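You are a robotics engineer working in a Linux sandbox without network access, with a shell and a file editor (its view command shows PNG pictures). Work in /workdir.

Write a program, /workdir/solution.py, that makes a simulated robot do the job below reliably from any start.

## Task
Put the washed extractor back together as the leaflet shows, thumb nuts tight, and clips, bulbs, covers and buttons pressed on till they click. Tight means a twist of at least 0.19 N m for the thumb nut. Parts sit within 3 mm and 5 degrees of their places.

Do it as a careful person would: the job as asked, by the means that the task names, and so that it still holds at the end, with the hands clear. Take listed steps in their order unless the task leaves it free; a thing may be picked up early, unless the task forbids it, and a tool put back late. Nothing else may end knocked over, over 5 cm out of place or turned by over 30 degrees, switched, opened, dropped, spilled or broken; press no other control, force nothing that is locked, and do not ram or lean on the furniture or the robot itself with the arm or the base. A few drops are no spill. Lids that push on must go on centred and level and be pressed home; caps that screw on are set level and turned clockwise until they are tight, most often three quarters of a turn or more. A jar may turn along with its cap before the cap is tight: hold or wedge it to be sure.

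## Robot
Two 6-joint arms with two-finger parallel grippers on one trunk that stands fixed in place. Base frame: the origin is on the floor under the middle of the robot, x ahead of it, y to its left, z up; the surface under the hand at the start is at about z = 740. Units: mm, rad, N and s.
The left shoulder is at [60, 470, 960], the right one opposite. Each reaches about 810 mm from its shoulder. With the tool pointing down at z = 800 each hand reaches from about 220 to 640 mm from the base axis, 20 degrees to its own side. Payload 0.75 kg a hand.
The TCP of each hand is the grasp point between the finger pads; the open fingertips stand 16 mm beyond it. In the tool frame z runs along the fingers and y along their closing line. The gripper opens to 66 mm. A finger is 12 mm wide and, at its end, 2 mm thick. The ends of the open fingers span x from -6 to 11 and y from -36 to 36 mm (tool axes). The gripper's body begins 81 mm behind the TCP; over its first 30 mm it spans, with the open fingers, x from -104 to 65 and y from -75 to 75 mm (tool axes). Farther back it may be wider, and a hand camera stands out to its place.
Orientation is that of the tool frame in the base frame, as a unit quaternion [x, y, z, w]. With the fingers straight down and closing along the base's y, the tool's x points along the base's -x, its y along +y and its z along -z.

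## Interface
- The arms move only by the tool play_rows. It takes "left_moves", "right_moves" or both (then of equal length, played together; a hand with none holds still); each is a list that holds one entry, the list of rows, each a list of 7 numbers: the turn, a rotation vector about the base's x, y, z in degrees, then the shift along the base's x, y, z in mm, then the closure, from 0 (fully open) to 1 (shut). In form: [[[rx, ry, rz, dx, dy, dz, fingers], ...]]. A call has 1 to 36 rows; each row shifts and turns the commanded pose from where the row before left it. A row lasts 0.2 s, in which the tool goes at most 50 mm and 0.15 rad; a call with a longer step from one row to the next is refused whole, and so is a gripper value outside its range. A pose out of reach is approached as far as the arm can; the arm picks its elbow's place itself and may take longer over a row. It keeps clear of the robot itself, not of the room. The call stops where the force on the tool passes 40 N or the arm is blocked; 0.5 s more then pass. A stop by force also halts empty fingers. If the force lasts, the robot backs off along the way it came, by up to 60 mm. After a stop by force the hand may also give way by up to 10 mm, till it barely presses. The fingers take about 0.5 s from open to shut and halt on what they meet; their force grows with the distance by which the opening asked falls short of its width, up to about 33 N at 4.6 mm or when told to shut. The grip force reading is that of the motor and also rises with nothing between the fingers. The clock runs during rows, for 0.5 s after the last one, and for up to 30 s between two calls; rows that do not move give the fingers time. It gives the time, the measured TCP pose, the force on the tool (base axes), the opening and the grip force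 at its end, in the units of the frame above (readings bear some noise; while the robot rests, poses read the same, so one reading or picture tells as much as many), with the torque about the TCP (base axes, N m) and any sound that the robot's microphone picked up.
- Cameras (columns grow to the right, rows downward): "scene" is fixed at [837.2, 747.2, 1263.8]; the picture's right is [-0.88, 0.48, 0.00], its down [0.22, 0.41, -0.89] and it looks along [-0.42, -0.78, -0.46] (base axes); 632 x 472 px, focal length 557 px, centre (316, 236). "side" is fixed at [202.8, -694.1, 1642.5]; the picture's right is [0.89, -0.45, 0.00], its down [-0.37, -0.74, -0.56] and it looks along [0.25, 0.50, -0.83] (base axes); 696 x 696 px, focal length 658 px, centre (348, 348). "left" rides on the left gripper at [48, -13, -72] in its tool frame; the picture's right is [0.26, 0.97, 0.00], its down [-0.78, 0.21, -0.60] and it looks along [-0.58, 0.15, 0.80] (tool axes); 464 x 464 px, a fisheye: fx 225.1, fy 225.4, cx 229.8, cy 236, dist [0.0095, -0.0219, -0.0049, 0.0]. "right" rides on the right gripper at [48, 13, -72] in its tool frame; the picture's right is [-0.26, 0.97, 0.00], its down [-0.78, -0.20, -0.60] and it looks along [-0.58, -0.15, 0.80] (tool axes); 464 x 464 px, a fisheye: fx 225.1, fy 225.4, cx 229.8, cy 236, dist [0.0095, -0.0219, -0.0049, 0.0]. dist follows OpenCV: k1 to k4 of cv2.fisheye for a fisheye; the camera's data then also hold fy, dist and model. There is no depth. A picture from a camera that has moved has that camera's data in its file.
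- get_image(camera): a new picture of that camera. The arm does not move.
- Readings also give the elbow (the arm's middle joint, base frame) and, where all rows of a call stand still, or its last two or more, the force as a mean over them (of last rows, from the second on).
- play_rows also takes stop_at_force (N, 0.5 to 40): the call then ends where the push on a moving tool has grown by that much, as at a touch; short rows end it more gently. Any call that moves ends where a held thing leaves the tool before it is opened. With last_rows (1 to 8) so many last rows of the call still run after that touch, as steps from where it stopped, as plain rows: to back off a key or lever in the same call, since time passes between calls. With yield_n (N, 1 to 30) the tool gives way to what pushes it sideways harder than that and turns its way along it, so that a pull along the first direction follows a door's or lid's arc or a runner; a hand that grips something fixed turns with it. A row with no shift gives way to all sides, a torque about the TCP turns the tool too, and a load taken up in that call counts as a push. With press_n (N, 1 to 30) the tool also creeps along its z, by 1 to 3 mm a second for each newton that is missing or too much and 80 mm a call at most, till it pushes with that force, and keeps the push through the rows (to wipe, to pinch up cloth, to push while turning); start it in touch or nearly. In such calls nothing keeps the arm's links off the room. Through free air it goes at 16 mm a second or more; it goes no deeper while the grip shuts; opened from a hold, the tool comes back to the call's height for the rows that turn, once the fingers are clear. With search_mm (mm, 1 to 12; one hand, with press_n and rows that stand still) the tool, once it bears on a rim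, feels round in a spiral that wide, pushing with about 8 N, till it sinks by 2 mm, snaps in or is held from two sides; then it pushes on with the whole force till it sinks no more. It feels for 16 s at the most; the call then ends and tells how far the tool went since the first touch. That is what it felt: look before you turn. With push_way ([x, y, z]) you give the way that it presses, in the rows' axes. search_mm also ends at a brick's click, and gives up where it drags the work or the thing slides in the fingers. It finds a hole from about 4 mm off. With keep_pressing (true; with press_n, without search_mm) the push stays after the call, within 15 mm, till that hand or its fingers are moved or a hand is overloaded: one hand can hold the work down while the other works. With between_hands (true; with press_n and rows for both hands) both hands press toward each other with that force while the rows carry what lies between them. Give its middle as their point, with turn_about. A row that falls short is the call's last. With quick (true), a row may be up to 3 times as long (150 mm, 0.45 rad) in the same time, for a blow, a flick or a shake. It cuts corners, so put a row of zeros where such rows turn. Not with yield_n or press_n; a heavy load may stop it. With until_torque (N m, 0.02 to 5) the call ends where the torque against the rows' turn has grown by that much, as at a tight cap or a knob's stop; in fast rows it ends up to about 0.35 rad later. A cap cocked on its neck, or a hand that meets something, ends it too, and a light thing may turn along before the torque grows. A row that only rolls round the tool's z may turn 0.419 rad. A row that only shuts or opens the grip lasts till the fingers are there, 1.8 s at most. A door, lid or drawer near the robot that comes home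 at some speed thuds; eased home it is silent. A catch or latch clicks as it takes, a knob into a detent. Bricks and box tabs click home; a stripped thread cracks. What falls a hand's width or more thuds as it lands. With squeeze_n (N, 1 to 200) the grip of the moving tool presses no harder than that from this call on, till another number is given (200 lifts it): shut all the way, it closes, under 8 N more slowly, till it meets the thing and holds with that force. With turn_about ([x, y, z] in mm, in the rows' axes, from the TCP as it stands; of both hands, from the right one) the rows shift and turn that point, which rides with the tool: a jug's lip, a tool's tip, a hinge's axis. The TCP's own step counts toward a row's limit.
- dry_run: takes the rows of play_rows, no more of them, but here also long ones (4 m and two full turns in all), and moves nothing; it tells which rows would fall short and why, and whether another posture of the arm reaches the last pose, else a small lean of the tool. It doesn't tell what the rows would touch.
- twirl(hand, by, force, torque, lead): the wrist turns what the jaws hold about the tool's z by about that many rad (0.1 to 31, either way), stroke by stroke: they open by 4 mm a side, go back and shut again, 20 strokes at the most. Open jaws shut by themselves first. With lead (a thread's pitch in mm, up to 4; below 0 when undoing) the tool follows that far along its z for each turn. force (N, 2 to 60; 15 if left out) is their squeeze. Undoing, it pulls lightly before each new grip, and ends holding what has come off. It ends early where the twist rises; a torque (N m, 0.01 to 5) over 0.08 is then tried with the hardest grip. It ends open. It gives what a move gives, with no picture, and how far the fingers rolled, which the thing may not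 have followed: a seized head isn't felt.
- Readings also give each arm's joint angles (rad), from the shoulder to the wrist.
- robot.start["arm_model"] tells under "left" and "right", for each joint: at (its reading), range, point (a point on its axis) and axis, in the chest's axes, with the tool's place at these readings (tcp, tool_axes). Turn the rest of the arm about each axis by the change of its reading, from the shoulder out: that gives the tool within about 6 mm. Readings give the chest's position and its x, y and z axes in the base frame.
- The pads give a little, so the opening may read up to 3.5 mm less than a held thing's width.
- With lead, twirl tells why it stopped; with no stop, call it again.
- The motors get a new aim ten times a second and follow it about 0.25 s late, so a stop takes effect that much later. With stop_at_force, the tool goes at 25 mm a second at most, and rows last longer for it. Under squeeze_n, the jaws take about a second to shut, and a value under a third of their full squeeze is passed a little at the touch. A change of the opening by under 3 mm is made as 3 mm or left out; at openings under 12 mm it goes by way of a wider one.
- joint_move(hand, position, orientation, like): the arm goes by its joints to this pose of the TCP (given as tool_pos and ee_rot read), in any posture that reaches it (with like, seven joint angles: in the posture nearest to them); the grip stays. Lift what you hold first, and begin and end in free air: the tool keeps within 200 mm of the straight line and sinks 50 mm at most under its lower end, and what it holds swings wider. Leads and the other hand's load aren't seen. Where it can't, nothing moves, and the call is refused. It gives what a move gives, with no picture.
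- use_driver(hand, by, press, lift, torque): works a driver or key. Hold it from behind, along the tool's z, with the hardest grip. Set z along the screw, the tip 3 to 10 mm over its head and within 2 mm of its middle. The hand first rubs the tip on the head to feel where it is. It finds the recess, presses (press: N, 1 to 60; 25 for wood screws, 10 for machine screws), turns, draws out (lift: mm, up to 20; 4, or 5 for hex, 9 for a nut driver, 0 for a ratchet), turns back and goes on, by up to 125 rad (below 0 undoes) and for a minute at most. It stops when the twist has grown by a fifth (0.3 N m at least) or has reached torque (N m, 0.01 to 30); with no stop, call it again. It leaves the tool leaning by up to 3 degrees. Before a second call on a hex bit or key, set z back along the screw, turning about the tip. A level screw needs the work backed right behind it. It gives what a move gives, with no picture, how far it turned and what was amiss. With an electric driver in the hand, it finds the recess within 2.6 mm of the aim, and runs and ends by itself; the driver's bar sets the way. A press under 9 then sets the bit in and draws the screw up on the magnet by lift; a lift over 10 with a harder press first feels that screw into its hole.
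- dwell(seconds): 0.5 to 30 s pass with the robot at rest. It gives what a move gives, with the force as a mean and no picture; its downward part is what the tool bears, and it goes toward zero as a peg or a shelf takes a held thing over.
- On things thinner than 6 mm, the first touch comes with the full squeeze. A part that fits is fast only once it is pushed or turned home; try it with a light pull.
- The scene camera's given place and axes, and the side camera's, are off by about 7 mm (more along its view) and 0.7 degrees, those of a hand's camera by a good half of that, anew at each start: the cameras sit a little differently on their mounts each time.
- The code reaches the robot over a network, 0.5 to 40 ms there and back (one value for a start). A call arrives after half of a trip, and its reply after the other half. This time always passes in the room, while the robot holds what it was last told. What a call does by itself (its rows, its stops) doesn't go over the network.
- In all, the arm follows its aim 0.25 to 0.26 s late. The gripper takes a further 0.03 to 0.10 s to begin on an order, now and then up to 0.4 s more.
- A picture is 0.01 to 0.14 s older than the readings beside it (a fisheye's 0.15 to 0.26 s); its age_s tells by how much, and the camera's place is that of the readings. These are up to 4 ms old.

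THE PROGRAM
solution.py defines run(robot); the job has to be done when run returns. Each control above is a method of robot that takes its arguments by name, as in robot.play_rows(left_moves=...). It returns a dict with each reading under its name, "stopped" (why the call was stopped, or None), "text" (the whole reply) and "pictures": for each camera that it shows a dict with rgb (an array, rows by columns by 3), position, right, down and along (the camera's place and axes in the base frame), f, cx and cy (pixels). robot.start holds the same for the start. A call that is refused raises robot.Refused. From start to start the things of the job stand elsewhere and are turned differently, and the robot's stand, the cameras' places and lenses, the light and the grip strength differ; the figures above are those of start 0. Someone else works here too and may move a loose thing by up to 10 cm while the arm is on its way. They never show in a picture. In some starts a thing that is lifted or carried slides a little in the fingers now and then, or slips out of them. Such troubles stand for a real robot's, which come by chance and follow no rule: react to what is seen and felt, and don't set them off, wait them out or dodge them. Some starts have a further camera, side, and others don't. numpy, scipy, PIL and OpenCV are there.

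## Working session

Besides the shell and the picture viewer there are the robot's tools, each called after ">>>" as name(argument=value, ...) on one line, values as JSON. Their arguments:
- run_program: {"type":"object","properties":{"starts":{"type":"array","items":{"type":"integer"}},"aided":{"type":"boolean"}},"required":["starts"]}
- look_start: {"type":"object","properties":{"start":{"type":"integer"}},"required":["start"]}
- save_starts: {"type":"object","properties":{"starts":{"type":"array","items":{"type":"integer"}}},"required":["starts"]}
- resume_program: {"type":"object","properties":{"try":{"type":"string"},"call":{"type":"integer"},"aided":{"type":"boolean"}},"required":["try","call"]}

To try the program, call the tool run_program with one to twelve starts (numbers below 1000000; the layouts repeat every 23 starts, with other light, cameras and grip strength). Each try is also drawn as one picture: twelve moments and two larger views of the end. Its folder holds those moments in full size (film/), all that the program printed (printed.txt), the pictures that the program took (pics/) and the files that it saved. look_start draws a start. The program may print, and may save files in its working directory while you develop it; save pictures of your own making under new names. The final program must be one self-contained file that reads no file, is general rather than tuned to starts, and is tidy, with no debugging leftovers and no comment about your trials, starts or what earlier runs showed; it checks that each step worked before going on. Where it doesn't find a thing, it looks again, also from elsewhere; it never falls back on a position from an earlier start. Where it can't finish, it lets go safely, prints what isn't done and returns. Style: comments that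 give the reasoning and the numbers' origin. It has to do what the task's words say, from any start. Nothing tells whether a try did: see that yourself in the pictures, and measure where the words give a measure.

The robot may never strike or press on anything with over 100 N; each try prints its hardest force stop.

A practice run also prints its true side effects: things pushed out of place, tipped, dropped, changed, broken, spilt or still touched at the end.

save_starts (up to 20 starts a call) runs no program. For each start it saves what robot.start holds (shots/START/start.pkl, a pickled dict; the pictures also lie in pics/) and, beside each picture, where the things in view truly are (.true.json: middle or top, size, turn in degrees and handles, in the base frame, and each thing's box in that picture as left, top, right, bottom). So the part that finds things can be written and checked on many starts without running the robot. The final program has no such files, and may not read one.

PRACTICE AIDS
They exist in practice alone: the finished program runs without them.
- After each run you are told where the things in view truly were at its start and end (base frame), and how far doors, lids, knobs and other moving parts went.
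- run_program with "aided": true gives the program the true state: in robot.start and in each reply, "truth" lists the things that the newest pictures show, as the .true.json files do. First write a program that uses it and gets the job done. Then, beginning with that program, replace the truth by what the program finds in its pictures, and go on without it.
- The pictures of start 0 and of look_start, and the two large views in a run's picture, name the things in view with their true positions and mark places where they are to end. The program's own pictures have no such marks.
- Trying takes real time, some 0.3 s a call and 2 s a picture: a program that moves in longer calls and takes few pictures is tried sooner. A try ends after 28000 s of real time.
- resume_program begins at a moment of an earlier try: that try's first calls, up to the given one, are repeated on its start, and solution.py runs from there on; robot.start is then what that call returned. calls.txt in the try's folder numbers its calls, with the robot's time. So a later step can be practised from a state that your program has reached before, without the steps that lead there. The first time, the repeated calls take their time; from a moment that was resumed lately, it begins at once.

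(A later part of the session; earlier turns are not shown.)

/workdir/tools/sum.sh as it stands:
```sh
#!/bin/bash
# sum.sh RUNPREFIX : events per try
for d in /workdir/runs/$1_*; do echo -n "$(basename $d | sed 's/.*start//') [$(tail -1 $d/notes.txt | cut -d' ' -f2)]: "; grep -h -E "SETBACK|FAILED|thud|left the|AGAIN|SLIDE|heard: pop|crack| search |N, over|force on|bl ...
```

```bash
cd /workdir && ls && wc -l src/*.py && cat solution.py && bash tools/sum.sh 023 160 | head -120
```

```text
data
dev
pics
runs
shots
solution.py
src
src_bak_016
src_bak_022
src_bak_023
start0
tools
v
   206 src/10_geometry.py
   265 src/20_picture.py
   100 src/30_body.py
   262 src/35_parts.py
   240 src/40_arm.py
    72 src/60_survey.py
   115 src/65_scene.py
   209 src/70_plan.py
   286 src/72_planner.py
    33 src/75_steps.py
   156 src/77_fallen.py
   357 src/80_carry.py
   290 src/90_job.py
  2591 total
import sys; sys.path.insert(0,'/workdir/dev')
from inject import *
def run(robot): inject(robot); full(robot)
113 [t2039]: ; 100 impeller isn't where it was; 103 - search; 121 impeller slipped out; 125 - search; 368 thumb nut slipped out; 371 - search; 980 > thud; 982 clip slipped out; 985 - search; 1239 > thud; 1241 grease cup slipped out; 1244 - search; 1348 yellow button slipped out; 1351 - search
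114 [t2595]: ; 475 > held thing left tool; 475 guard slipped out; 478 - search; 758 - SLIDE [-100 0 0]; 812 thumb nut slipped out; 815 - search; 1129 grease slipped out; 1132 - search; 1174 - SLIDE [98 2 -0]; 1212 FAILED no grease is in sight and in reach; 1249 clip isn't where it was; 1252 - search; 1323 bulb slipped out; 1326 - search; 1448 > pop; 1450 r AGAIN tilt=147; 1466 > pop; 1468 r AGAIN tilt=147
115 [t4106]: ; 1014 charcoal slipped out; 1018 - searchx28; 1296 FAILED no charcoal is in sight and in reach; 1494 > thud; 1496 bulb slipped out; 1499 - search; 1693 > thud; 1695 green button slipped out; 1698 - search; 1819 > force on tool passed its limit at 40 N (readings are from after stop); 1828 green button doesn't go in; 1831 green button has moved; 1837 green button isn't where it was; 1840 - search; 1852 green button isn't where it was; 1855 - search; 1974 green button doesn't go inx2; 2186 > force on tool passed its limit at 40 N (readings are from after stop); 2191 r AGAIN tilt=00; 2199 NG green button; 2202 green button isn't where it was; 2205 - search; 2334 green button doesn't go inx3; 2570 FAILED too many setbacks with green button
117 [t2642]: ; 564 > force on tool passed its limit at 40 N (readings are from after stop); 796 > thud; 798 bulb slipped out; 801 - search; 822 - SLIDE [-115 0 0]; 1671 FAILED too many setbacks with bulb; 1872 - SLIDE [85 -20 0]
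119 [t3028]: ; 503 > thud; 505 guard slipped out; 508 - search; 796 red button has moved; 834 - SLIDE [-85 0 0]; 858 > arm was blockedx24; 1291 grease slipped out; 1294 - search; 1402 > thud; 1404 clip slipped out; 1407 - search; 1425 clip isn't where it was; 1428 - search; 1434 clip isn't where it was; 1437 - search; 1449 NG clipx3; 1659 lamp cover slipped out; 1662 - searchx26; 1903 > force on tool passed its limit at 41 N (readings are from after stop); 1904 > force on tool passed its limit at 40 N (readings are from after stop)x2; 1908 > force on tool passed its limit at 48 N (readings are from after stop); 1909 > force on tool passed its limit at 40 N (readings are from after stop); 1910 > force on tool passed its limit at 42 N (readings are from after stop); 1913 > arm was blocked (hand on something outside)x6; 1925 - search; 1932 > arm was blocked (hand on something outside)x6; 1944 - search; 1944 FAILED no lamp cover is in sight and in reach; 2064 - SLIDE [85 -0 0]; 2078 > arm was blockedx9
121 [t2436]: ; 143 thumb nut slipped out; 146 - search; 694 green button slipped out; 697 - search; 722 - SLIDE [-67 -18 0]; 1101 > thud; 1103 charcoal slipped out; 1106 - search; 1355 bulb has moved; 1485 > thud; 1487 lamp cover slipped out; 1490 - search; 1675 - SLIDE [67 12 -0]
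123 [t6395]: ; 301 > thud; 303 guard slipped out; 306 - search; 318 guard has moved; 684 > thud; 686 charcoal slipped out; 689 - search; 746 > force on tool passed its limit at 46 N (readings are from after stop); 755 - SLIDE [-34 -20 0]; 962 > thud; 964 clip slipped out; 967 - search; 1087 bulb slipped out; 1090 - searchx21; 1230 > arm was blocked (hand on something outside)x2; 1233 > stopped (right hand): arm was blocked (hand on something outside); 1238 - searchx7; 1310 FAILED no bulb is in sight and in reach; 1344 r AGAIN tilt=-02x3; 1401 lamp cover slipped out; 1404 - searchx13; 1519 > force on tool passed its limit at 40 N (readings are from after stop)x3; 1524 > force on tool passed its limit at 42 N (readings are from after stop); 1525 > force on tool passed its limit at 49 N (readings are from after stop); 1526 > force on tool passed its limit at 45 N (readings are from after stop); 1532 - searchx3; 1549 > arm was blocked (hand on something outside); 1550 > arm was blocked; 1551 > arm was blocked (hand on something outside); 1556 - search; 1560 > force on tool passed its limit at 40 N (readings are from after stop); 1561 > arm was blocked (hand on something outside)x2; 1568 - searchx11; 1741 > force on tool passed its limit at 51 N (readings are from after stop); 1744 > force on tool passed its limit at 45 N (readings are from after stop); 1750 > force on tool passed its limit at 40 N (readings are from after stop); 1753 > force on tool passed its limit at 50 N (readings are from after stop); 1763 > force on tool passed its limit at 45 N (readings are from after stop); 1766 > force on tool passed its limit at 46 N (readings are from after stop); 1778 > force on tool passed its limit at 43 N (readings are from after stop); 1781 > force on tool passed its limit at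 53 N (readings are from after stop); 1793 > force on tool passed its limit at 44 N (readings are from after stop); 1796 > force on tool passed its limit at 50 N (readings are from after stop); 1813 lamp cover doesn't go in; 1816 - searchx19; 2006 > force on tool passed its limit at 40 N (readings are from after stop); 2007 > arm was blocked (hand on something outside)x2; 2014 - searchx2; 2028 > force on tool passed its limit at 40 N (readings are from after stop); 2029 > arm was blocked (hand on something outside)x2; 2036 - searchx26; 2306 > force on tool passed its limit at 40 N (readings are from after stop)x2; 2311 > arm was blocked (hand on something outside)x2; 2318 - searchx2; 2338 > arm was blocked (hand on something outside)x3; 2346 - searchx7; 2412 > force on tool passed its limit at 40 N (readings are from after stop); 2415 > force on tool passed its limit at 58 N (readings are from after stop); 2421 > force on tool passed its limit at 52 N (readings are from after stop); 2424 > force on tool passed its limit at 46 N (readings are from after stop); 2434 > force on tool passed its limit at 45 N (readings are from after stop); 2437 > force on tool passed its limit at 47 N (readings are from after stop); 2450 > force on tool passed its limit at 50 N (readings are from after stop); 2453 > force on tool passed its limit at 54 N (readings are from after stop); 2465 > force on tool passed its limit at 43 N (readings are from after stop); 2468 > force on tool passed its limit at 58 N (readings are from after stop); 2485 lamp cover doesn't go in; 2488 - searchx4; 2529 > force on tool passed its limit at 51 N (readings are from after stop); 2532 > force on tool passed its limit at 47 N (readings are from after stop); 2538 > force on tool passed its limit at 43 N (readings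 are from after stop); 2541 > force on tool passed its limit at 54 N (readings are from after stop); 2552 > force on tool passed its limit at 50 N (readings are from after stop); 2555 > force on tool passed its limit at 62 N (readings are from after stop); 2567 > force on tool passed its limit at 45 N (readings are from after stop); 2570 > force on tool passed its limit at 61 N (readings are from after stop); 2582 > force on tool passed its limit at 51 N (readings are from after stop); 2585 > force on tool passed its limit at 53 N (readings are from after stop); 2602 lamp cover doesn't go in; 2616 > force on tool passed its limit at 43 N (readings are from after stop); 2619 > force on tool passed its limit at 55 N (readings are from after stop); 2625 > force on tool passed its limit at 44 N (readings are from after stop); 2628 > force on tool passed its limit at 58 N (readings are from after stop); 2638 > force on tool passed its limit at 43 N (readings are from after stop); 2641 > force on tool passed its limit at 57 N (readings are from after stop); 2653 > force on tool passed its limit at 47 N (readings are from after stop); 2656 > force on tool passed its limit at 60 N (readings are from after stop); 2668 > force on tool passed its limit at 43 N (readings are from after stop); 2671 > force on tool passed its limit at 59 N (readings are from after stop); 2688 lamp cover doesn't go in; 2702 > force on tool passed its limit at 43 N (readings are from after stop); 2705 > force on tool passed its limit at 45 N (readings are from after stop); 2712 > force on tool passed its limit at 41 N (readings are from after stop); 2715 > force on tool passed its limit at 45 N (readings are from after stop); 2726 > force on tool passed its limit at 53 N (readings are from after stop);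 2729 > force on tool passed its limit at 45 N (readings are from after stop); 2741 > force on tool passed its limit at 43 N (readings are from after stop); 2744 > force on tool passed its limit at 46 N (readings are from after stop); 2757 > force on tool passed its limit at 48 N (readings are from after stop); 2760 > force on tool passed its limit at 57 N (readings are from after stop); 2777 lamp cover doesn't go in; 2794 > force on tool passed its limit at 44 N (readings are from after stop); 2797 > force on tool passed its limit at 45 N (readings are from after stop); 2803 > force on tool passed its limit at 49 N (readings are from after stop); 2806 > force on tool passed its limit at 64 N (readings are from after stop); 2816 > force on tool passed its limit at 49 N (readings are from after stop); 2819 > force on tool passed its limit at 55 N (readings are from after stop); 2831 > force on tool passed its limit at 46 N (readings are from after stop); 2834 > force on tool passed its limit at 57 N (readings are from after stop); 2846 > force on tool passed its limit at 50 N (readings are from after stop); 2849 > force on tool passed its limit at 44 N (readings are from after stop); 2866 lamp cover doesn't go in; 2883 > force on tool passed its limit at 42 N (readings are from after stop); 2886 > force on tool passed its limit at 43 N (readings are from after stop); 2892 > force on tool passed its limit at 42 N (readings are from after stop); 2895 > force on tool passed its limit at 43 N (readings are from after stop); 2906 > force on tool passed its limit at 54 N (readings are from after stop); 2909 > force on tool passed its limit at 46 N (readings are from after stop); 2922 > force on tool passed its limit at 54 N (readings are from after stop); 2925 > force on tool passed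 its limit at 55 N (readings are from after stop); 2937 > force on tool passed its limit at 48 N (readings are from after stop); 2940 > force on tool passed its limit at 43 N (readings are from after stop); 2956 lamp cover doesn't go in; 2972 > force on tool passed its limit at 44 N (readings are from after stop); 2975 > force on tool passed its limit at 46 N (readings are from after stop); 2981 > force on tool passed its limit at 43 N (readings are from after stop); 2984 > force on tool passed its limit at 44 N (readings are from after stop); 2994 > force on tool passed its limit at 43 N (readings are from after stop); 2997 > force on tool passed its limit at 45 N (readings are from after stop)x2; 3012 > force on tool passed its limit at 55 N (readings are from after stop); 3024 > force on tool passed its limit at 44 N (readings are from after stop); 3027 > force on tool passed its limit at 55 N (readings are from after stop); 3043 lamp cover doesn't go in; 3060 > force on tool passed its limit at 42 N (readings are from after stop)x2; 3070 > force on tool passed its limit at 49 N (readings are from after stop); 3073 > force on tool passed its limit at 44 N (readings are from after stop); 3084 > force on tool passed its limit at 40 N (readings are from after stop); 3087 > force on tool passed its limit at 48 N (readings are from after stop); 3100 > force on tool passed its limit at 40 N (readings are from after stop); 3103 > force on tool passed its limit at 45 N (readings are from after stop); 3117 > force on tool passed its limit at 55 N (readings are from after stop); 3120 > force on tool passed its limit at 45 N (readings are from after stop); 3137 lamp cover doesn't go in; 3151 > force on tool passed its limit at 42 N (readings are from after stop); 3154 > force on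 tool passed its limit at 45 N (readings are from after stop); 3160 > force on tool passed its limit at 42 N (readings are from after stop)x2; 3173 > force on tool passed its limit at 43 N (readings are from after stop); 3176 > force on tool passed its limit at 59 N (readings are from after stop); 3188 > force on tool passed its limit at 47 N (readings are from after stop); 3191 > force on tool passed its limit at 65 N (readings are from after stop); 3203 > force on tool passed its limit at 47 N (readings are from after stop); 3206 > force on tool passed its limit at 46 N (readings are from after stop); 3223 lamp cover doesn't go in; 3229 lamp cover isn't where it was; 3232 - searchx19; 3440 > arm was blocked (hand on something outside)x3; 3448 - searchx3; 3489 > arm was blocked (hand on something outside)x3; 3496 - searchx3; 3511 > force on tool passed its limit at 40 N (readings are from after stop); 3512 > arm was blocked (hand on something outside)x5; 3524 - searchx22; 3763 > arm was blocked; 3764 > arm was blocked (hand on something outside)x2; 3771 - searchx2; 3791 > arm was blocked (hand on something outside)x3; 3799 - searchx3; 3819 > force on tool passed its limit at 40 N (readings are from after stop)x5; 3826 > force on tool passed its limit at 47 N (readings are from after stop); 3831 - searchx4; 3853 FAILED no lamp cover is in sight and in reach; 4039 - SLIDE [27 17 -0]
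124 [t2454]: ; 101 clip has moved; 497 guard slipped out; 500 - search; 758 lamp cover slipped out; 761 - search; 782 - SLIDE [-111 29 0]; 893 thumb nut has come off its stud; 896 - search; 1256 clip slipped out; 1259 - search; 1474 grease cup slipped out; 1477 - search; 1572 green button slipped out; 1575 - search; 1635 - SLIDE [112 -29 0]; 1659 > arm was blockedx18
125 [t2985]: ; 491 > thud; 493 guard slipped out; 496 - search; 884 > thud; 886 clip slipped out; 889 - search; 907 - SLIDE [-106 -44 0]; 1326 grease slipped out; 1329 - search; 1578 lamp cover slipped out; 1581 - searchx23; 1747 > force on tool passed its limit at 45 N (readings are from after stop); 1748 > force on tool passed its limit at 44 N (readings are from after stop)x2; 1752 > arm was blocked (hand on something outside)x3; 1757 > force on tool passed its limit at 40 N (readings are from after stop); 1758 > force on tool passed its limit at 41 N (readings are from after stop); 1759 > force on tool passed its limit at 42 N (readings are from after stop); 1762 > force on tool passed its limit at 40 N (readings are from after stop); 1763 > arm was blocked; 1764 > force on tool passed its limit at 40 N (readings are from after stop); 1769 - search; 1770 > force on tool passed its limit at 42 N (readings are from after stop); 1771 > force on tool passed its limit at 40 N (readings are from after stop); 1772 > force on tool passed its limit at 44 N (readings are from after stop); 1775 > force on tool passed its limit at 41 N (readings are from after stop); 1776 > force on tool passed its limit at 45 N (readings are from after stop)x2; 1782 - search; 1786 > arm was blocked (hand on something outside)x3; 1793 - search; 1800 > force on tool passed its limit at 40 N (readings are from after stop)x2; 1805 > arm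 was blocked (hand on something outside)x2; 1811 - search; 1812 > force on tool passed its limit at 40 N (readings are from after stop)x6; 1822 > arm was blocked (hand on something outside)x6; 1840 - search; 1841 > force on tool passed its limit at 40 N (readings are from after stop)x2; 1843 > arm was blocked (hand on something outside)x4; 1850 FAILED no lamp cover is in sight and in reach; 1864 > thud; 1866 grease cup slipped out; 1869 - searchx3; 1923 > held thing left tool; 1923 grease cup slipped out; 1926 - search; 1993 > thud; 1995 red button slipped out; 1998 - search; 2068 yellow button has moved; 2093 - SLIDE [92 37 -0]
127 [t2665]: ; 105 > thud; 107 impeller slipped out; 110 - search; 177 > force on tool passed its limit at 40 N (readings are from after stop); 191 > held thing left tool; 191 thumb nut slipped out; 194 - searchx4; 228 thumb nut isn't where it was; 231 - search; 291 thumb nut doesn't go in; 300 > held thing left tool; 300 thumb nut slipped out; 303 - search; 329 thumb nut isn't where it was; 332 - search; 341 thumb nut has moved; 352 > held thing left tool; 352 thumb nut slipped out; 355 - search; 427 thumb nut slipped out; 430 - search; 990 FAILED no thumb nut is in sight and in reach; 1155 - SLIDE [-60 -35 0]; 1232 bulb slipped out; 1235 - search; 1307 bulb has moved; 1365 > thud; 1367 lamp cover slipped out; 1370 - search; 1419 lamp cover isn't where it was; 1422 - searchx26; 1625 > force on tool passed its limit at 40 N (readings are from after stop); 1626 > force on tool passed its limit at 43 N (readings are from after stop); 1627 > force on tool passed its limit at 40 N (readings are from after stop)x4; 1635 > force on tool passed its limit at 41 N (readings are from after stop)x2; 1637 > force on tool passed its limit at 44 N (readings are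 from after stop); 1640 > force on tool passed its limit at 45 N (readings are from after stop); 1641 > force on tool passed its limit at 43 N (readings are from after stop); 1642 > force on tool passed its limit at 44 N (readings are from after stop); 1647 - searchx2; 1654 > arm was blocked (hand on something outside)x9; 1674 FAILED no lamp cover is in sight and in reach; 1722 red button slipped out; 1725 - search; 1826 - SLIDE [78 6 0]
131 [t2595]: ; 97 - search; 185 thumb nut has come off its stud; 188 - searchx84; 1266 FAILED no thumb nut is in sight and in reach; 1449 > thud; 1451 clip slipped out; 1454 - search; 1531 bulb slipped out; 1534 - search
135 [t3468]: ; 490 > held thing left tool; 490 guard slipped out; 493 - search; 514 guard doesn't go in; 529 guard slipped out; 532 - search; 584 thumb nut slipped out; 587 - search; 870 lamp cover slipped out; 873 - search; 935 - SLIDE [-114 15 0]; 959 > arm was blockedx54; 1385 grease slipped out; 1388 - search; 1573 > thud; 1575 bulb slipped out; 1578 - search; 1770 > thud; 1772 green button slipped out; 1775 - search; 1890 green button doesn't go inx5; 2214 green button isn't where it was; 2217 - search; 2256 l AGAIN tilt=08; 2266 NG green button; 2269 green button isn't where it was; 2272 - search; 2322 yellow button slipped out; 2325 - search; 2353 - SLIDE [101 -6 -0]
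```

```bash
cd /workdir && cat src/90_job.py
```

```text
# ----------------------------------------------------------------------------------------------
# The job
# ----------------------------------------------------------------------------------------------

CRUISE = TABLE + BODY_HEIGHT + 62  # over the lamp covers, with room for the arm's sag
NO_LOAD = np.zeros((0, 3))


def route(arm, goal, points, obstacles):
    """Up, across over everything and down again; nearer to the shoulder if the leaflet is in the way."""
    def lifted(T, back=0):
        T = shifted(T, -back * toward(arm.kin.bearing(T[:3, 3])))
        return arm.within_reach(raised(T, max(0, CRUISE - apply(T, points)[:, 2].min())), 2)

    def upright(T):
        return lifted(pose(tool_axes(heading_of(T), 0), arm.kin.shoulder + arm.kin.wrist(T) - arm.kin.hand * UP))

    best, start = None, arm.pose
    for straighten, back in itertools.product((False, True), (0, 50, 110, 180)):
        ends = [lifted(start, back), lifted(goal, back)]
        stops = [lifted(start), ends[0], *map(upright, ends[:2 * straighten]), ends[1], lifted(goal)]
        across = [lifted(T) for A, B in zip(stops, stops[1:]) if norm(gap(A, B)) > 0.01 for T in arm.kin.swing(A, B)]
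        flaws = sum((arm.kin.solve(T)[4] < 10 * DEG) + (obstacles.room(apply(T, points), 12) < 0) for T in across)
        if best is None or flaws < best[0]:
            best = flaws, arm.kin.straight(start, stops[0], 35) + across + arm.kin.straight(stops[-1], goal, 35)
        if not flaws:
            break
    return best[1]


class Job:
    def __init__(self, robot):
        self.robot, self.scene = robot, None
        self.arms = [Arm(robot, name) for name in ("left", "right")]
        self.to_do = [list(seats) for seats in STEPS]
        self.home = None  # where the body stood at first
        self.search_from = None  # where to begin looking for a part that has gone missing

    # ---- moving about

    def go(self, arm, goal, load=NO_LOAD, skip=None):
        points = np.vstack([hand_cloud(max(round(arm.width), 30))[0], load])
        for _ in range(3):
            if arm.follow(route(arm, arm.within_reach(goal, 0), points, self.scene.obstacles(skip))) or (skip and arm.dropped):
                return

    def stand_clear(self, arms):
        for arm in arms:
            if not arm.parked:
                self.go(arm, arm.parking)

    def travel(self, arm, goal, load=NO_LOAD, skip=None):
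        """Only one arm is over the work at a time."""
        self.stand_clear(other for other in self.arms if other is not arm)
        self.go(arm, goal, load, skip)

    # ---- looking

    def look_round(self):
        body = locate_body(self.arms, self.robot)
        if body is None:
            raise GiveUp("the extractor isn't to be seen")
        pictures, body = survey(self.arms, body)
        leaflet = find_leaflet(pictures, body)
        things = [(BODY, body), (LEAFLET, leaflet)]
        parts = pool([s for picture in pictures for s in look_at_all(picture, COUNTS, things)], COUNTS)
        self.scene = Scene(body, leaflet, Ground(pictures, things + [(p.kind.solids, p.pose) for p in parts]), parts)
        self.home = self.search_from = body[:3, 3]

    def see_body(self, picture, things):
        """The body's pose in a picture, or None. It may have been pushed along, so the scene follows."""
        scene = self.scene
        fit = fit_body(picture, scene.body, [3] * 3 + [0.4 * DEG] * 3, (7, 4, 3, 2, 2), things)
        for guesses in (lambda: [scene.body], lambda: [pose(T[:3, :3], [*T[:2, 3], scene.body[2, 3]]) for T in body_guesses(picture)]):
            if fit.support < 0.55:
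                wide = search_body(picture, guesses(), things)
                fit = wide if wide.support > max(0.55, fit.support + 0.15) and wide.count > 0.5 * fit.count else fit
        off = gap(scene.body, fit.pose) * [1, 1, 0, 0, 0, 1]
        note(None, None, "body", sup=fit.support, n=fit.count, off=gap(scene.body, fit.pose))
        if fit.support < 0.5 or fit.count < 20:
            return None
        scene.body = scene.body @ small(off * (1 if norm(off) > 6 else 0.5))  # a few mm may be this arm's own error
        return fit.pose

    def look_down(self, spot, arm=None):
        """A picture from over a spot, by the nearer arm unless one is named."""
        arm = arm or self.nearer_arm(spot)
        arm.preset(FULL_OPENING)
        bearing, tilt = arm.kin.bearing(spot), np.interp(norm((spot - arm.kin.shoulder)[:2]), (500, 700), (0, 25)) * DEG
        views, obstacles = [arm.within_reach(pose(tool_axes(bearing, tilt), spot - back * toward(bearing))) for back in range(0, 160, 15)], self.scene.obstacles()
        self.travel(arm, next((T for T in views if obstacles.room(apply(T, hand_cloud(FULL_OPENING)[0]), 12) >= 0), views[0]))
        return arm.look()

    def nearer_arm(self, spot):
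        return min(self.arms, key=lambda arm: norm(spot - arm.kin.shoulder))

    def find_body(self, first):
        """After a slide: look at the body from well over it, with one arm and if need be the other."""
        for arm, height in itertools.product(sorted(self.arms, key=lambda arm: arm is not first), (100, 170)):
            picture = self.look_down(self.scene.body[:3, 3] + [-30, 0, height], arm)
            if any(self.see_body(picture, self.scene.covers()) is not None for _ in range(2)):
                note(arm, picture, "found", None, self.scene.body)
                return
        raise GiveUp("the extractor isn't to be seen")

    def lose(self, part, place, how):
        self.scene.loose.remove(part)
        self.search_from = place
        raise Setback(f"the {part.kind.name} {how}")

    def search(self):
        """Look for missing parts from spot to spot, first where one was lost."""
        scene, examined = self.scene, []
        centre, self.search_from = self.home if self.search_from is None else self.search_from, None
        spots = sorted(level_grid((330, -560), (640, 561), TABLE + 160, 140).reshape(-1, 3), key=lambda p: norm((p - centre)[:2]))
        for spot in [np.array([*centre[:2], TABLE + 160])] + spots:
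            if not scene.missing():
                return
            picture = self.look_down(spot)
            found = pool(look_at_all(picture, scene.missing(), scene.things()), scene.missing(), scene.loose)
            note(None, picture, "search", found and (found[0].kind, found[0].pose), found=[(s.kind.name, s.pose[:3, 3].round().tolist(), round(float(s.merit), 2)) for s in found])
            scene.loose += [s for s in found if s.merit > 0.8]
            for kind in scene.missing():
                self.examine(kind, picture, examined)
            scene.loose += pool(found, scene.missing(), scene.loose)

    def examine(self, kind, picture, examined):
        """Look from both sides at the blots of a picture that may be a fallen part of this kind,
        unless they have been examined twice."""
        scene, relief = self.scene, Relief(self.scene)
        first = Traces(picture, kind, scene, relief)
        for place in first.blots(kind)[:3]:
            if kind in scene.missing() and sum(k is kind and norm(place - p) < 25 for k, p in examined) < 2:
                examined.append((kind, place))
                arm = self.nearer_arm(place)
                out = toward(arm.kin.bearing(place))
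                over = np.array([*place[:2], max(place[2] + 75, TABLE + 125)]) + 15 * out
                pictures = [self.look_down(over + side * np.cross(UP, out), arm) for side in (45, -45)]
                part = fallen_part(kind, pictures, [first] + [Traces(p, kind, scene, relief) for p in pictures], scene, relief, place)
                scene.loose += [part] if part else []

    # ---- working

    def advance(self, seats):
        """One move toward filling these seats."""
        scene, kind = self.scene, seats[0].kind
        if self.search_from is not None or kind in scene.missing():
            self.search()
        for part, seat in itertools.product(scene.loose, seats):
            home = scene.body @ seat.at(seat.depth)
            if part.kind is kind and seat.rest == seat.depth and coincide(home, aligned(kind, part.pose, home)):  # it has fallen into place
                return self.tick_off(part, seat)
        chosen = choose(scene, self.arms, seats)
        if cost_of(chosen and chosen[1]) > 150 and self.pull_nearer():
            return
        if cost_of(chosen and chosen[1]) > 200:
            chosen = make_room(scene, self.arms, seats, cost_of(chosen and chosen[1])) or chosen
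        if not chosen:
            if kind not in scene.missing() and self.push_back():  # the pulled body may be what hems the part in
                return
            raise GiveUp(f"no {kind.name} is in sight and in reach")
        self.carry_out(*chosen)

    def carry_out(self, part, move):
        note(move.arm, None, "MOVE", (part.kind, None), at=part.pose[:3, 3], tilts=np.array([tilt_of(move.pick.tool), tilt_of(move.place.tool)]), cost=move.cost, to="seat" if move.seat else move.goal[:3, 3])
        carry = Carry(self, part, move)
        carry.pick()
        if not move.seat:
            return carry.set_down(move.place.tool, move.goal, move.place.opening)
        if not carry.insert():
            carry.set_down(carry.taken_at, part.pose, move.pick.opening)
            raise Setback(f"the {part.kind.name} doesn't go in")
        self.make_fast(carry)
        self.tick_off(part, move.seat)

    def tick_off(self, part, seat):
        self.scene.loose.remove(part)
        self.scene.fitted.append(Sighting(part.kind, seat.at(seat.depth), 1.0))
        next(seats for seats in self.to_do if seat in seats).remove(seat)

    def make_fast(self, carry):
        """Press home or tighten a part that is in its seat. One that doesn't get fast is taken
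        again, and put in anew unless it merely has to be pressed from a better side."""
        part, seat, clicks = carry.part, carry.seat, carry.kind in CLICKING
        for attempt in range(6):
            if attempt:
                carry = self.take_again(part, seat)
                if attempt > clicks:
                    carry.arm.failed.append(carry.move.pick.tool)
                    if not carry.insert():
                        carry.lower(seat.rest)
            if clicks:
                carry.press_home()
            carry.let_go(carry.move.place.opening)
            height = carry.inspect(seat.rest)
            part.pose = self.scene.body @ seat.at(seat.rest)
            sits = carry.clicked if clicks else height is not None and height < seat.rest + 9
            if sits and (part.kind is not NUT or self.screw_down(part, seat)):
                return
        raise GiveUp(f"the {part.kind.name} doesn't get fast")

    def take_again(self, part, seat):
        move = grip_in_place(self.scene, self.arms, part.kind, seat)
        if not move:
            raise GiveUp(f"the {part.kind.name} can't be taken again")
        note(move.arm, None, "AGAIN", tilt=tilt_of(move.pick.tool))
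        carry = Carry(self, part, move)
        carry.arm.sounds = ""
        carry.take_in_place(seat.rest)
        return carry

    def screw_down(self, nut, seat):
        """Tighten a nut; tells whether it has taken the thread."""
        z = seat.rest
        for _ in range(3):
            sweep = best_sweep(self.scene, self.arms, nut, seat)
            if not sweep:
                break
            note(sweep.arm, None, "SWEEP", tilt=sweep.tilt, by=sweep.high - sweep.low, cost=sweep.cost)
            screwing = Screwing(self, nut, sweep, seat, z)
            if screwing.tighten():
                return True
            if screwing.turned > 3 and screwing.z > seat.rest - 1.5:
                return False
            z = screwing.z
        raise GiveUp("a thumb nut doesn't get tight")

    def slide_body(self, shift):
        """Put aside what stands in the body's way and slide it along; tells whether that could be done."""
        scene = self.scene
        if not grip_in_place(scene, self.arms, GUARD, GUARD_SEAT, shift):
            return False
        for part in in_lane(scene.loose, scene.body, shift):
            aside = put_aside(scene, self.arms, part, [(BODY, T) for T in lane(scene.body, 1.15 * shift)])
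            if not aside:
                return False
            self.carry_out(part, aside)
        note(None, None, "SLIDE", shift=shift)
        guard = next(part for part in scene.fitted if part.kind is GUARD)
        Pulling(self, guard, grip_in_place(scene, self.arms, GUARD, GUARD_SEAT, shift)).slide(shift)
        note(None, None, "slid", off=scene.body[:3, 3] - self.home, yaw=yaw_of(scene.body) / DEG)
        return True

    def pull_nearer(self):
        """Once a nut holds the guard, the body can be pulled by its knob; tells whether it was."""
        if sum(part.kind is NUT for part in self.scene.fitted) < 2:
            return False
        shift = way_to_pull(self.scene, self.arms, self.to_do)
        return shift is not None and self.slide_body(shift)

    def push_back(self):
        """Slide the body to where it stood; tells whether it was slid. It may end 50 mm from
        there, and half of that is left as a margin."""
        way = (self.home - self.scene.body[:3, 3]) * [1, 1, 0]
        return norm(way) > 25 and self.slide_body(way * (1 - 6 / norm(way)))

    def tidy_up(self):
        for _ in range(5):
            try:
                if not self.push_back():
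                    break
            except Setback as reason:
                print("trying again:", reason)
        if norm(self.home - self.scene.body[:3, 3]) > 45:
            raise GiveUp("the extractor isn't back in its place")

    def fill(self, seats):
        for _ in range(8 + 4 * len(seats)):
            try:
                self.advance(seats)
            except Setback as reason:
                print("trying again:", reason)
                note(None, None, "SETBACK", why=reason)
            if not seats:
                return
        raise GiveUp(f"too many setbacks with the {seats[0].kind.name}")


def run(robot):
    job = Job(robot)
    try:
        job.look_round()
        for seats in job.to_do:
            job.fill(seats)
        job.tidy_up()
        print("the extractor is together")
    except GiveUp as reason:
        print(f"stopped: {reason}; not done:", ", ".join(seat.kind.name for seats in job.to_do for seat in seats))
    if job.scene:
        job.stand_clear(job.arms)
```

```bash
cd /workdir && cat src/80_carry.py
```

```text
# ----------------------------------------------------------------------------------------------
# Handling one part
# ----------------------------------------------------------------------------------------------

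class Setback(Exception):
    """Something didn't work out; the hands are empty and the step can be planned anew."""


class GiveUp(Exception):
    """The job can't be finished."""


class Carry:
    """One move of a part: picked up, brought along, and set down or put into its seat."""

    def __init__(self, job, part, move):
        self.job, self.scene, self.part, self.kind = job, job.scene, part, part.kind
        self.move, self.arm, self.seat = move, move.arm, move.seat
        self.body = job.scene.body  # as this arm sees it, which makes up for the errors of its readings
        self.hold = None  # the part's pose in the tool frame
        self.bias = np.zeros(3)  # added to the aim after the part has caught on one side of its seat
        self.pushed = False  # whether it has been pushed against something

    # ---- taking

    def find(self, span):
        """Look for the loose part within so many mm of where it was last seen, then round about."""
        part, picture, things = self.part, self.arm.look(), self.scene.things(self.part)
        turns = [a + b for a in range(-20, 21, 10) for b in (0, 180)] if is_lying(part.pose) else range(-10, 11, 5)
        seen = fit_resting(picture, self.kind, part.pose, things, span, turns, leeway=3)
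        if seen.merit < 0.6:
            others = [p for p in self.scene.loose if p is not part and p.kind is self.kind]
            near = [s for s in detect(picture, [self.kind], part.middle, 160, things) if s.merit > 0.45 and not any(overlap(s, p) for p in others)]
            seen = max([seen, *near], key=lambda s: s.merit)
        before, now = part.pose, aligned(self.kind, seen.pose, part.pose)
        note(self.arm, picture, "find", (self.kind, seen.pose), merit=seen.merit, moved=gap(before, now))
        if seen.merit < 0.35:
            self.arm.failed.append(self.move.pick.tool)
            self.job.lose(part, part.middle, "isn't where it was")
        part.pose = now
        if norm(gap(before, now) * [1, 1, 1, 60, 60, 60]) > 14:
            raise Setback(f"the {self.kind.name} has moved")

    def pick(self):
        arm, part, grip = self.arm, self.part, self.move.pick
        aim, away = inverse(part.pose) @ grip.tool, way_up(part.pose)
        arm.preset(grip.opening)
        self.job.travel(arm, raised(grip.tool, 75))
        self.find(12)
        arm.line(shifted(part.pose @ aim, 28 * away))
        arm.settle(shifted(part.pose @ aim, 28 * away), PAD, 3.0, 1)
        self.find(6)
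        self.close_on(part.pose @ aim)
        self.taken_at = arm.pose
        arm.line(raised(arm.pose, 26))
        self.check_hold()

    def take_in_place(self, z):
        """Grip the part where it stands in its seat, at this height."""
        arm, grip = self.arm, self.move.pick
        arm.preset(grip.opening)
        self.job.travel(arm, raised(grip.tool, 35))
        self.inspect(z)
        tool = self.body @ self.seat.at(z) @ inverse(self.move.goal) @ grip.tool
        arm.steer(raised(tool, 15), PAD)
        self.close_on(tool, self.body @ self.seat.at(z))

    def close_on(self, tool, T=None):
        """Grip the part, which is at T or where it was last seen."""
        arm, grip = self.arm, self.move.pick
        arm.steer(tool, PAD)
        arm.settle(tool, PAD, 1.0, 3)
        straightened = turned(self.part.pose if T is None else T, rot_z(grip.askew), apply(tool, PAD))
        self.hold = inverse(tool) @ straightened
        self.hold[[0, 2], 3] = (inverse(arm.pose) @ straightened)[[0, 2], 3]  # the pads centre it along y
        missed = norm(apply(tool, PAD) - apply(arm.pose, PAD))
        if missed < 5:
            if abs(grip.askew) > 20 * DEG:
                arm.shut(6)  # a hard squeeze would shoot it out before it has turned
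            arm.shut()
        note(arm, None, "grip", off=gap(tool, arm.pose), missed=missed, width=arm.width, want=grip.width)
        if missed >= 5 or not -5 < arm.width - grip.width < 2 + 12 * abs(grip.askew):  # the pads give by up to 3.5 mm
            arm.failed.append(grip.tool)
            self.let_go(grip.opening)
            raise Setback(f"no good grip on the {self.kind.name}")

    def check_hold(self):
        if self.arm.width < 0.5 * self.move.pick.width:
            self.job.lose(self.part, apply(self.arm.pose, PAD), "slipped out")

    def let_go(self, opening):
        self.arm.open(opening)
        self.arm.line(raised(self.arm.pose, 35))

    # ---- carrying

    def bring(self, tool):
        self.job.travel(self.arm, tool, apply(self.hold, self.kind.rims[::3, :3]), self.part)
        self.check_hold()

    def look(self):
        """The part's pose in the fingers and the body's, from one picture; gives the angle by
        which the part has pivoted since the last look."""
        picture, before = self.arm.look(), self.hold
        fit = fit_held(picture, self.kind, picture.tool @ before, apply(picture.tool, PAD), self.body, self.pushed)
        self.hold = inverse(picture.tool) @ fit.pose
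        turn = to_rotvec(self.hold[:3, :3] @ before[:3, :3].T)
        note(self.arm, picture, "sight", (self.kind, fit.pose), held=fit.support, slid=np.r_[apply(self.hold @ inverse(before), PAD) - PAD, turn], w=self.arm.width)
        if self.seat:
            self.see_body(picture, fit.pose)
        return abs(turn[1])

    def see_body(self, picture, T):
        """Take the body's pose from a picture in which the part is at T."""
        seen = self.job.see_body(picture, [(self.kind.solids, T)] + self.scene.covers(self.part))
        self.body = self.body if seen is None else seen

    def allows(self, tool):
        """Whether the hand can get to a pose that differs from the planned one."""
        points = hand_cloud(round(self.move.pick.width))[0]
        return self.arm.kin.spare(tool) >= 0 and self.scene.obstacles(self.part).room(apply(tool, points), -1) >= 0

    def set_down(self, planned, goal, opening):
        """Leave the part at a resting place; level, if the hand can lean as that needs."""
        arm, middle = self.arm, (0, 0, self.kind.height / 2)
        self.bring(raised(planned, 30))
        self.look()
        tool = aligned(self.kind, goal, planned @ self.hold) @ inverse(self.hold)
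        if not self.allows(tool):
            tool = shifted(planned, apply(goal, middle) - apply(planned @ self.hold, middle))
            tool = raised(tool, apply(goal, self.kind.rims[:, :3])[:, 2].min() - apply(tool @ self.hold, self.kind.rims[:, :3])[:, 2].min())
        arm.steer(raised(tool, 8), PAD)
        arm.settle(raised(tool, 8), PAD, 2.0, 1)
        for _ in range(2):  # a little too low, so that the part doesn't drop when the fingers open
            arm.steer(raised(tool, -2), PAD)
        note(arm, None, "rest", off=gap(tool, arm.pose), lean=np.degrees(gap(planned, tool)[3:]))
        self.check_hold()
        self.part.pose = shifted(goal, (apply(arm.pose @ self.hold, middle) - apply(goal, middle)) * [1, 1, 0])
        self.let_go(opening)

    # ---- fitting

    def tool_at(self, z):
        seat = shifted(self.body @ self.seat.at(z), self.bias)
        return aligned(self.kind, seat, self.move.place.tool @ self.hold) @ inverse(self.hold)

    def offset(self):
        """The foot's offset from the seat's axis and its height over the top face, by the readings."""
        return (inverse(self.body @ self.seat.at(0)) @ self.arm.pose @ self.hold)[:3, 3]

    def aim(self, z, within=None, tries=0):
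        if self.arm.steer(self.tool_at(z), self.hold[:3, 3], rest=2):
            self.arm.settle(self.tool_at(z), self.hold[:3, 3], within, tries)
        self.check_hold()

    def lower(self, depth):
        """Go down step by step, steering, till the part is at a depth or stops; tells which."""
        z, stalls = self.offset()[2], 0
        while z > depth + 1.5 and stalls < 2:  # once, it may just be the shoulder that sticks
            before, aim = z, max(z - (10 if z < self.seat.mouth - 11 else 5), depth - 1.5)
            self.aim(aim)
            z = self.offset()[2]
            note(self.arm, None, "lower", at=self.offset())
            stalls += before - z < min(2.5, 0.5 * (before - aim))
        return z < depth + self.seat.slop

    def caught(self):
        """Whether the part has caught on one side of its seat. The hand doesn't feel that, as the
        part pivots in the fingers. The next aim is then nearer to the other side."""
        wide = self.kind.radius > 25
        if not (wide or self.pushed) or self.look() < (2.5 if wide else 12) * DEG:
            return False
        away = (self.arm.pose @ self.hold)[:3, 2] * [1, 1, 0]
        self.bias = self.bias + 1.5 * wide * away / (norm(away) + 1e-9)
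        return True

    def offer(self, insist):
        """From over the seat, put the part in; tells whether it went in. Unless told to insist,
        a part that stands on the very mouth isn't pushed."""
        arm, seat = self.arm, self.seat
        depth = seat.rest + self.move.place.lift
        self.aim(seat.mouth + 3, 0.8, 5)
        note(arm, None, "offered", at=self.offset(), bias=self.bias)
        self.lower(max(depth, seat.mouth - 5))
        if self.caught() or (self.offset()[2] > seat.mouth - 1.5 and not insist):
            return False
        if self.kind in (NUT, COVER) or not self.lower(depth):  # these two go in by so little that a catch doesn't show
            self.pushed |= self.offset()[2] > seat.mouth - 3
            arm.feel(3)
            self.check_hold()
            note(arm, None, "searched", at=self.offset())
            if self.offset()[2] < seat.mouth - 3:
                self.lower(depth)
        if self.clicked:
            return True
        if self.caught():
            return False
        off = self.offset()
        return seat.depth - 4 < off[2] < depth + seat.slop and norm(off[:2]) < 4.5

    def insert(self):
        """Tells whether the part went into its seat."""
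        arm, seat = self.arm, self.seat
        self.bring(self.tool_at(seat.mouth + 30))
        arm.sounds, deepest = "", seat.rest + self.move.place.lift
        for attempt in range(3 if self.kind is NUT else 5):  # a nut works loose in the fingers
            if attempt:
                arm.line(raised(arm.pose, seat.mouth + 30 - self.offset()[2]))
            self.look()
            if self.allows(self.tool_at(deepest)):
                self.aim(seat.mouth + 12, 2.0, 3)
                if self.kind is CHARCOAL:  # so near the well, too little of it can be told from the rim
                    self.see_body(arm.look(), arm.pose @ self.hold)
                else:
                    self.look()
            if not self.allows(self.tool_at(deepest)):
                break
            if self.offer(insist=attempt > 0):
                return True
        arm.failed.append(self.move.place.tool)
        return False

    @property
    def clicked(self):
        return self.arm.sounds.rfind("snap") > self.arm.sounds.rfind("pop")

    def press_home(self):
        """Push fits take up to 30 N; the joints' friction eats a few. A part that bears on a rim
        doesn't yield to force, so it is eased round before the hardest push."""
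        for force in (20, 27, 33):
            if force > 30 and not self.clicked:
                self.arm.relax()
                self.arm.feel(3)
            if not self.clicked:
                self.arm.press(force)
                note(self.arm, None, "pressed", by=force, at=self.offset(), F=self.arm.force, w=self.arm.width)
        self.arm.relax()
        note(self.arm, None, "relaxed", at=self.offset(), F=self.arm.force)

    def inspect(self, z):
        """See the part in its seat, at about this height; gives the height seen, or None if the
        part doesn't sit there."""
        picture, kind, seat = self.arm.look(), self.kind, self.seat
        self.see_body(picture, self.body @ seat.at(z))
        guess, things = self.body @ seat.at(z), [(BODY, self.body)] + self.scene.covers(self.part)
        play = 2.5 if kind.period else 1
        fit = Fit(picture, guess, kind.edges(picture, things, kind not in PALE), (6, 4, 3, 2), guess, [play, play, 4, 0.01, 0.01, 0.02], doubt=0.3)
        askew = kind is GUARD and abs(guard_spin(picture, guess, things)) > 6 * DEG  # its ears then lie beside the studs
        height = (inverse(self.body) @ fit.pose)[2, 3]
        note(self.arm, picture, "inspect", (kind, fit.pose), self.body, at=gap(guess, fit.pose)[:3], want=float(z), sup=fit.support, n=fit.count, truth=guess)
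        return height if fit.support > 0.4 and not askew else None


class Screwing(Carry):
    """Turning a thumb nut down, stroke by stroke. Its thread has a pitch of 1 mm and six turns;
    it is tight some 15 degrees after it has come down. The fingers then slip on it at about
    0.35 N m, so a stroke too many does no harm."""
    FIRM = 0.27  # N m; the joints' friction alone reads up to 0.22

    def __init__(self, job, nut, sweep, seat, z):
        super().__init__(job, nut, Move(sweep.arm, Grip(0, None, 0), Grip(0, None, 0), None, seat))
        self.sweep, self.z, self.heading, self.turned = sweep, z, sweep.high, 0.0
        self.hold = inverse(raised(grasp(NUT, 0, sweep.tilt), 2))  # the fingertips stay clear of the guard's ears

    def tool(self, heading, lift=0.0):
        return pose(rot_z(heading * DEG), apply(self.body, (*self.seat.place, self.z + lift))) @ inverse(self.hold)

    def turn_to(self, heading, lift):
        count = int(abs(heading - self.heading) / 8) + 2
        self.arm.follow([self.tool(h, lift) for h in np.linspace(self.heading, heading, count)[1:]])
        self.heading = heading

    def twist(self):
        """The torque on the hand about the nut's axis, N m."""
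        arm = self.arm
        lever = (arm.pose[:3, 3] - apply(self.body, (*self.seat.place, 0))) / 1000
        return arm.reply[arm.name + "_wrist_torque"][2] + np.cross(lever, arm.force)[2]

    def stroke(self, high, low, lift):
        """Go back to one heading, so many mm over the nut, and turn it clockwise to another. Gives
        the twist that is left at the end, or None if the fingers didn't have the nut."""
        arm, twist = self.arm, None
        self.turn_to(high, lift)
        seen = self.inspect(self.z)
        if seen is not None:
            self.z = np.clip(0.7 * self.z + 0.3 * seen, self.seat.depth, self.seat.rest)
        if lift:
            arm.steer(self.tool(high, 14), PAD)
        arm.settle(self.tool(high), PAD, 0.8, 3)
        arm.settle(self.tool(high), PAD, 2.0, 4)
        before = self.offset() - self.z * UP
        if norm(before[:2]) < 3.5 and abs(before[2]) < 4:
            arm.shut()
            if seen is None and arm.width < NUT.radius:
                self.let_go(Sweep.OPENING)
                self.job.lose(self.part, apply(arm.pose, PAD), "has come off its stud")
            if self.holds_nut:
                self.z = max(self.seat.depth, self.z - (high - low) / 360)
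                self.turn_to(low, -1)
                twist = self.twist() if self.holds_nut else None
            note(arm, None, "stroke", by=high - low, z=float(self.z), before=before, after=self.offset(), twist=twist, F=arm.force, w=arm.width)
            arm.open(Sweep.OPENING, 2)
        note(arm, None, "free" if twist is not None else "MISS", twist=self.twist(), before=before)
        return twist

    @property
    def holds_nut(self):
        return abs(self.arm.width - 2 * NUT.radius) < 4

    def tighten(self):
        """Tells whether the nut ended down and tight. Strokes are short near the end, where the
        hand would otherwise roll off the nut."""
        sweep, turns = self.sweep, self.z - self.seat.depth
        self.arm.preset(Sweep.OPENING)
        self.job.travel(self.arm, self.tool(sweep.high, 30))
        middle, lift, firm, misses = (sweep.high + sweep.low) / 2, 30, 0, 0.0
        while firm < 3 and self.turned < turns + 1.5 and misses < 4:
            half = min(sweep.high - middle, max(22.5, 180 * (turns - 0.4 - self.turned)))
            twist = self.stroke(middle + half, middle - half, lift)
            lift, misses = (30, misses + 1) if twist is None else (0, max(0, misses - 0.5))
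            if twist is not None:
                self.turned += half / 180
                firm += self.turned > turns - 0.4 and twist > self.FIRM
        self.let_go(Sweep.OPENING)
        note(self.arm, None, "TIGHT", turned=float(self.turned), firm=firm, misses=misses, z=float(self.z))
        if misses < 4 and self.z < self.seat.depth + 1.5:
            return True
        self.arm.failed.append(self.tool(middle))
        return False


class Pulling(Carry):
    """Sliding the body over the table by the knob of its guard."""

    def slide(self, shift):
        """The arm is too soft to follow a line under load, so the force that it takes is fed
        forward, and corrected by how far each step gets."""
        arm, way, force = self.arm, shift / norm(shift), 12.0
        self.take_in_place(self.seat.depth)
        start, width = arm.pose, arm.width
        for _ in range(int(norm(shift) / 2) + 10):
            gone = (arm.pose[:3, 3] - start[:3, 3]) @ way
            if gone > norm(shift) - 3 or arm.width < width - 2 or arm.pose[2, 3] > start[2, 3] + 5:
                break  # there, or the fingers are coming off the knob
            ahead = shifted(start, (gone + 20) * way)
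            target = shifted(ahead, 0.7 * (arm.pose[:3, 3] - ahead[:3, 3]) * [1, 1, 0])
            arm.drive([arm.kin.solve(target)], 0, [force * way])
            step = (arm.pose[:3, 3] - start[:3, 3]) @ way - gone
            note(arm, None, "pull", force=force, step=step, off=arm.pose[:3, 3] - start[:3, 3], turn=np.degrees(gap(start, arm.pose)[3:]), F=arm.force, w=arm.width)
            force = np.clip(force + 0.4 * (5 - step), 0, 30)
        arm.relax()
        self.scene.body = shifted(self.body, gone * way)
        if gone < norm(shift) - 10:
            arm.failed.append(start)
        self.let_go(self.move.pick.opening)
        self.job.find_body(arm)
```

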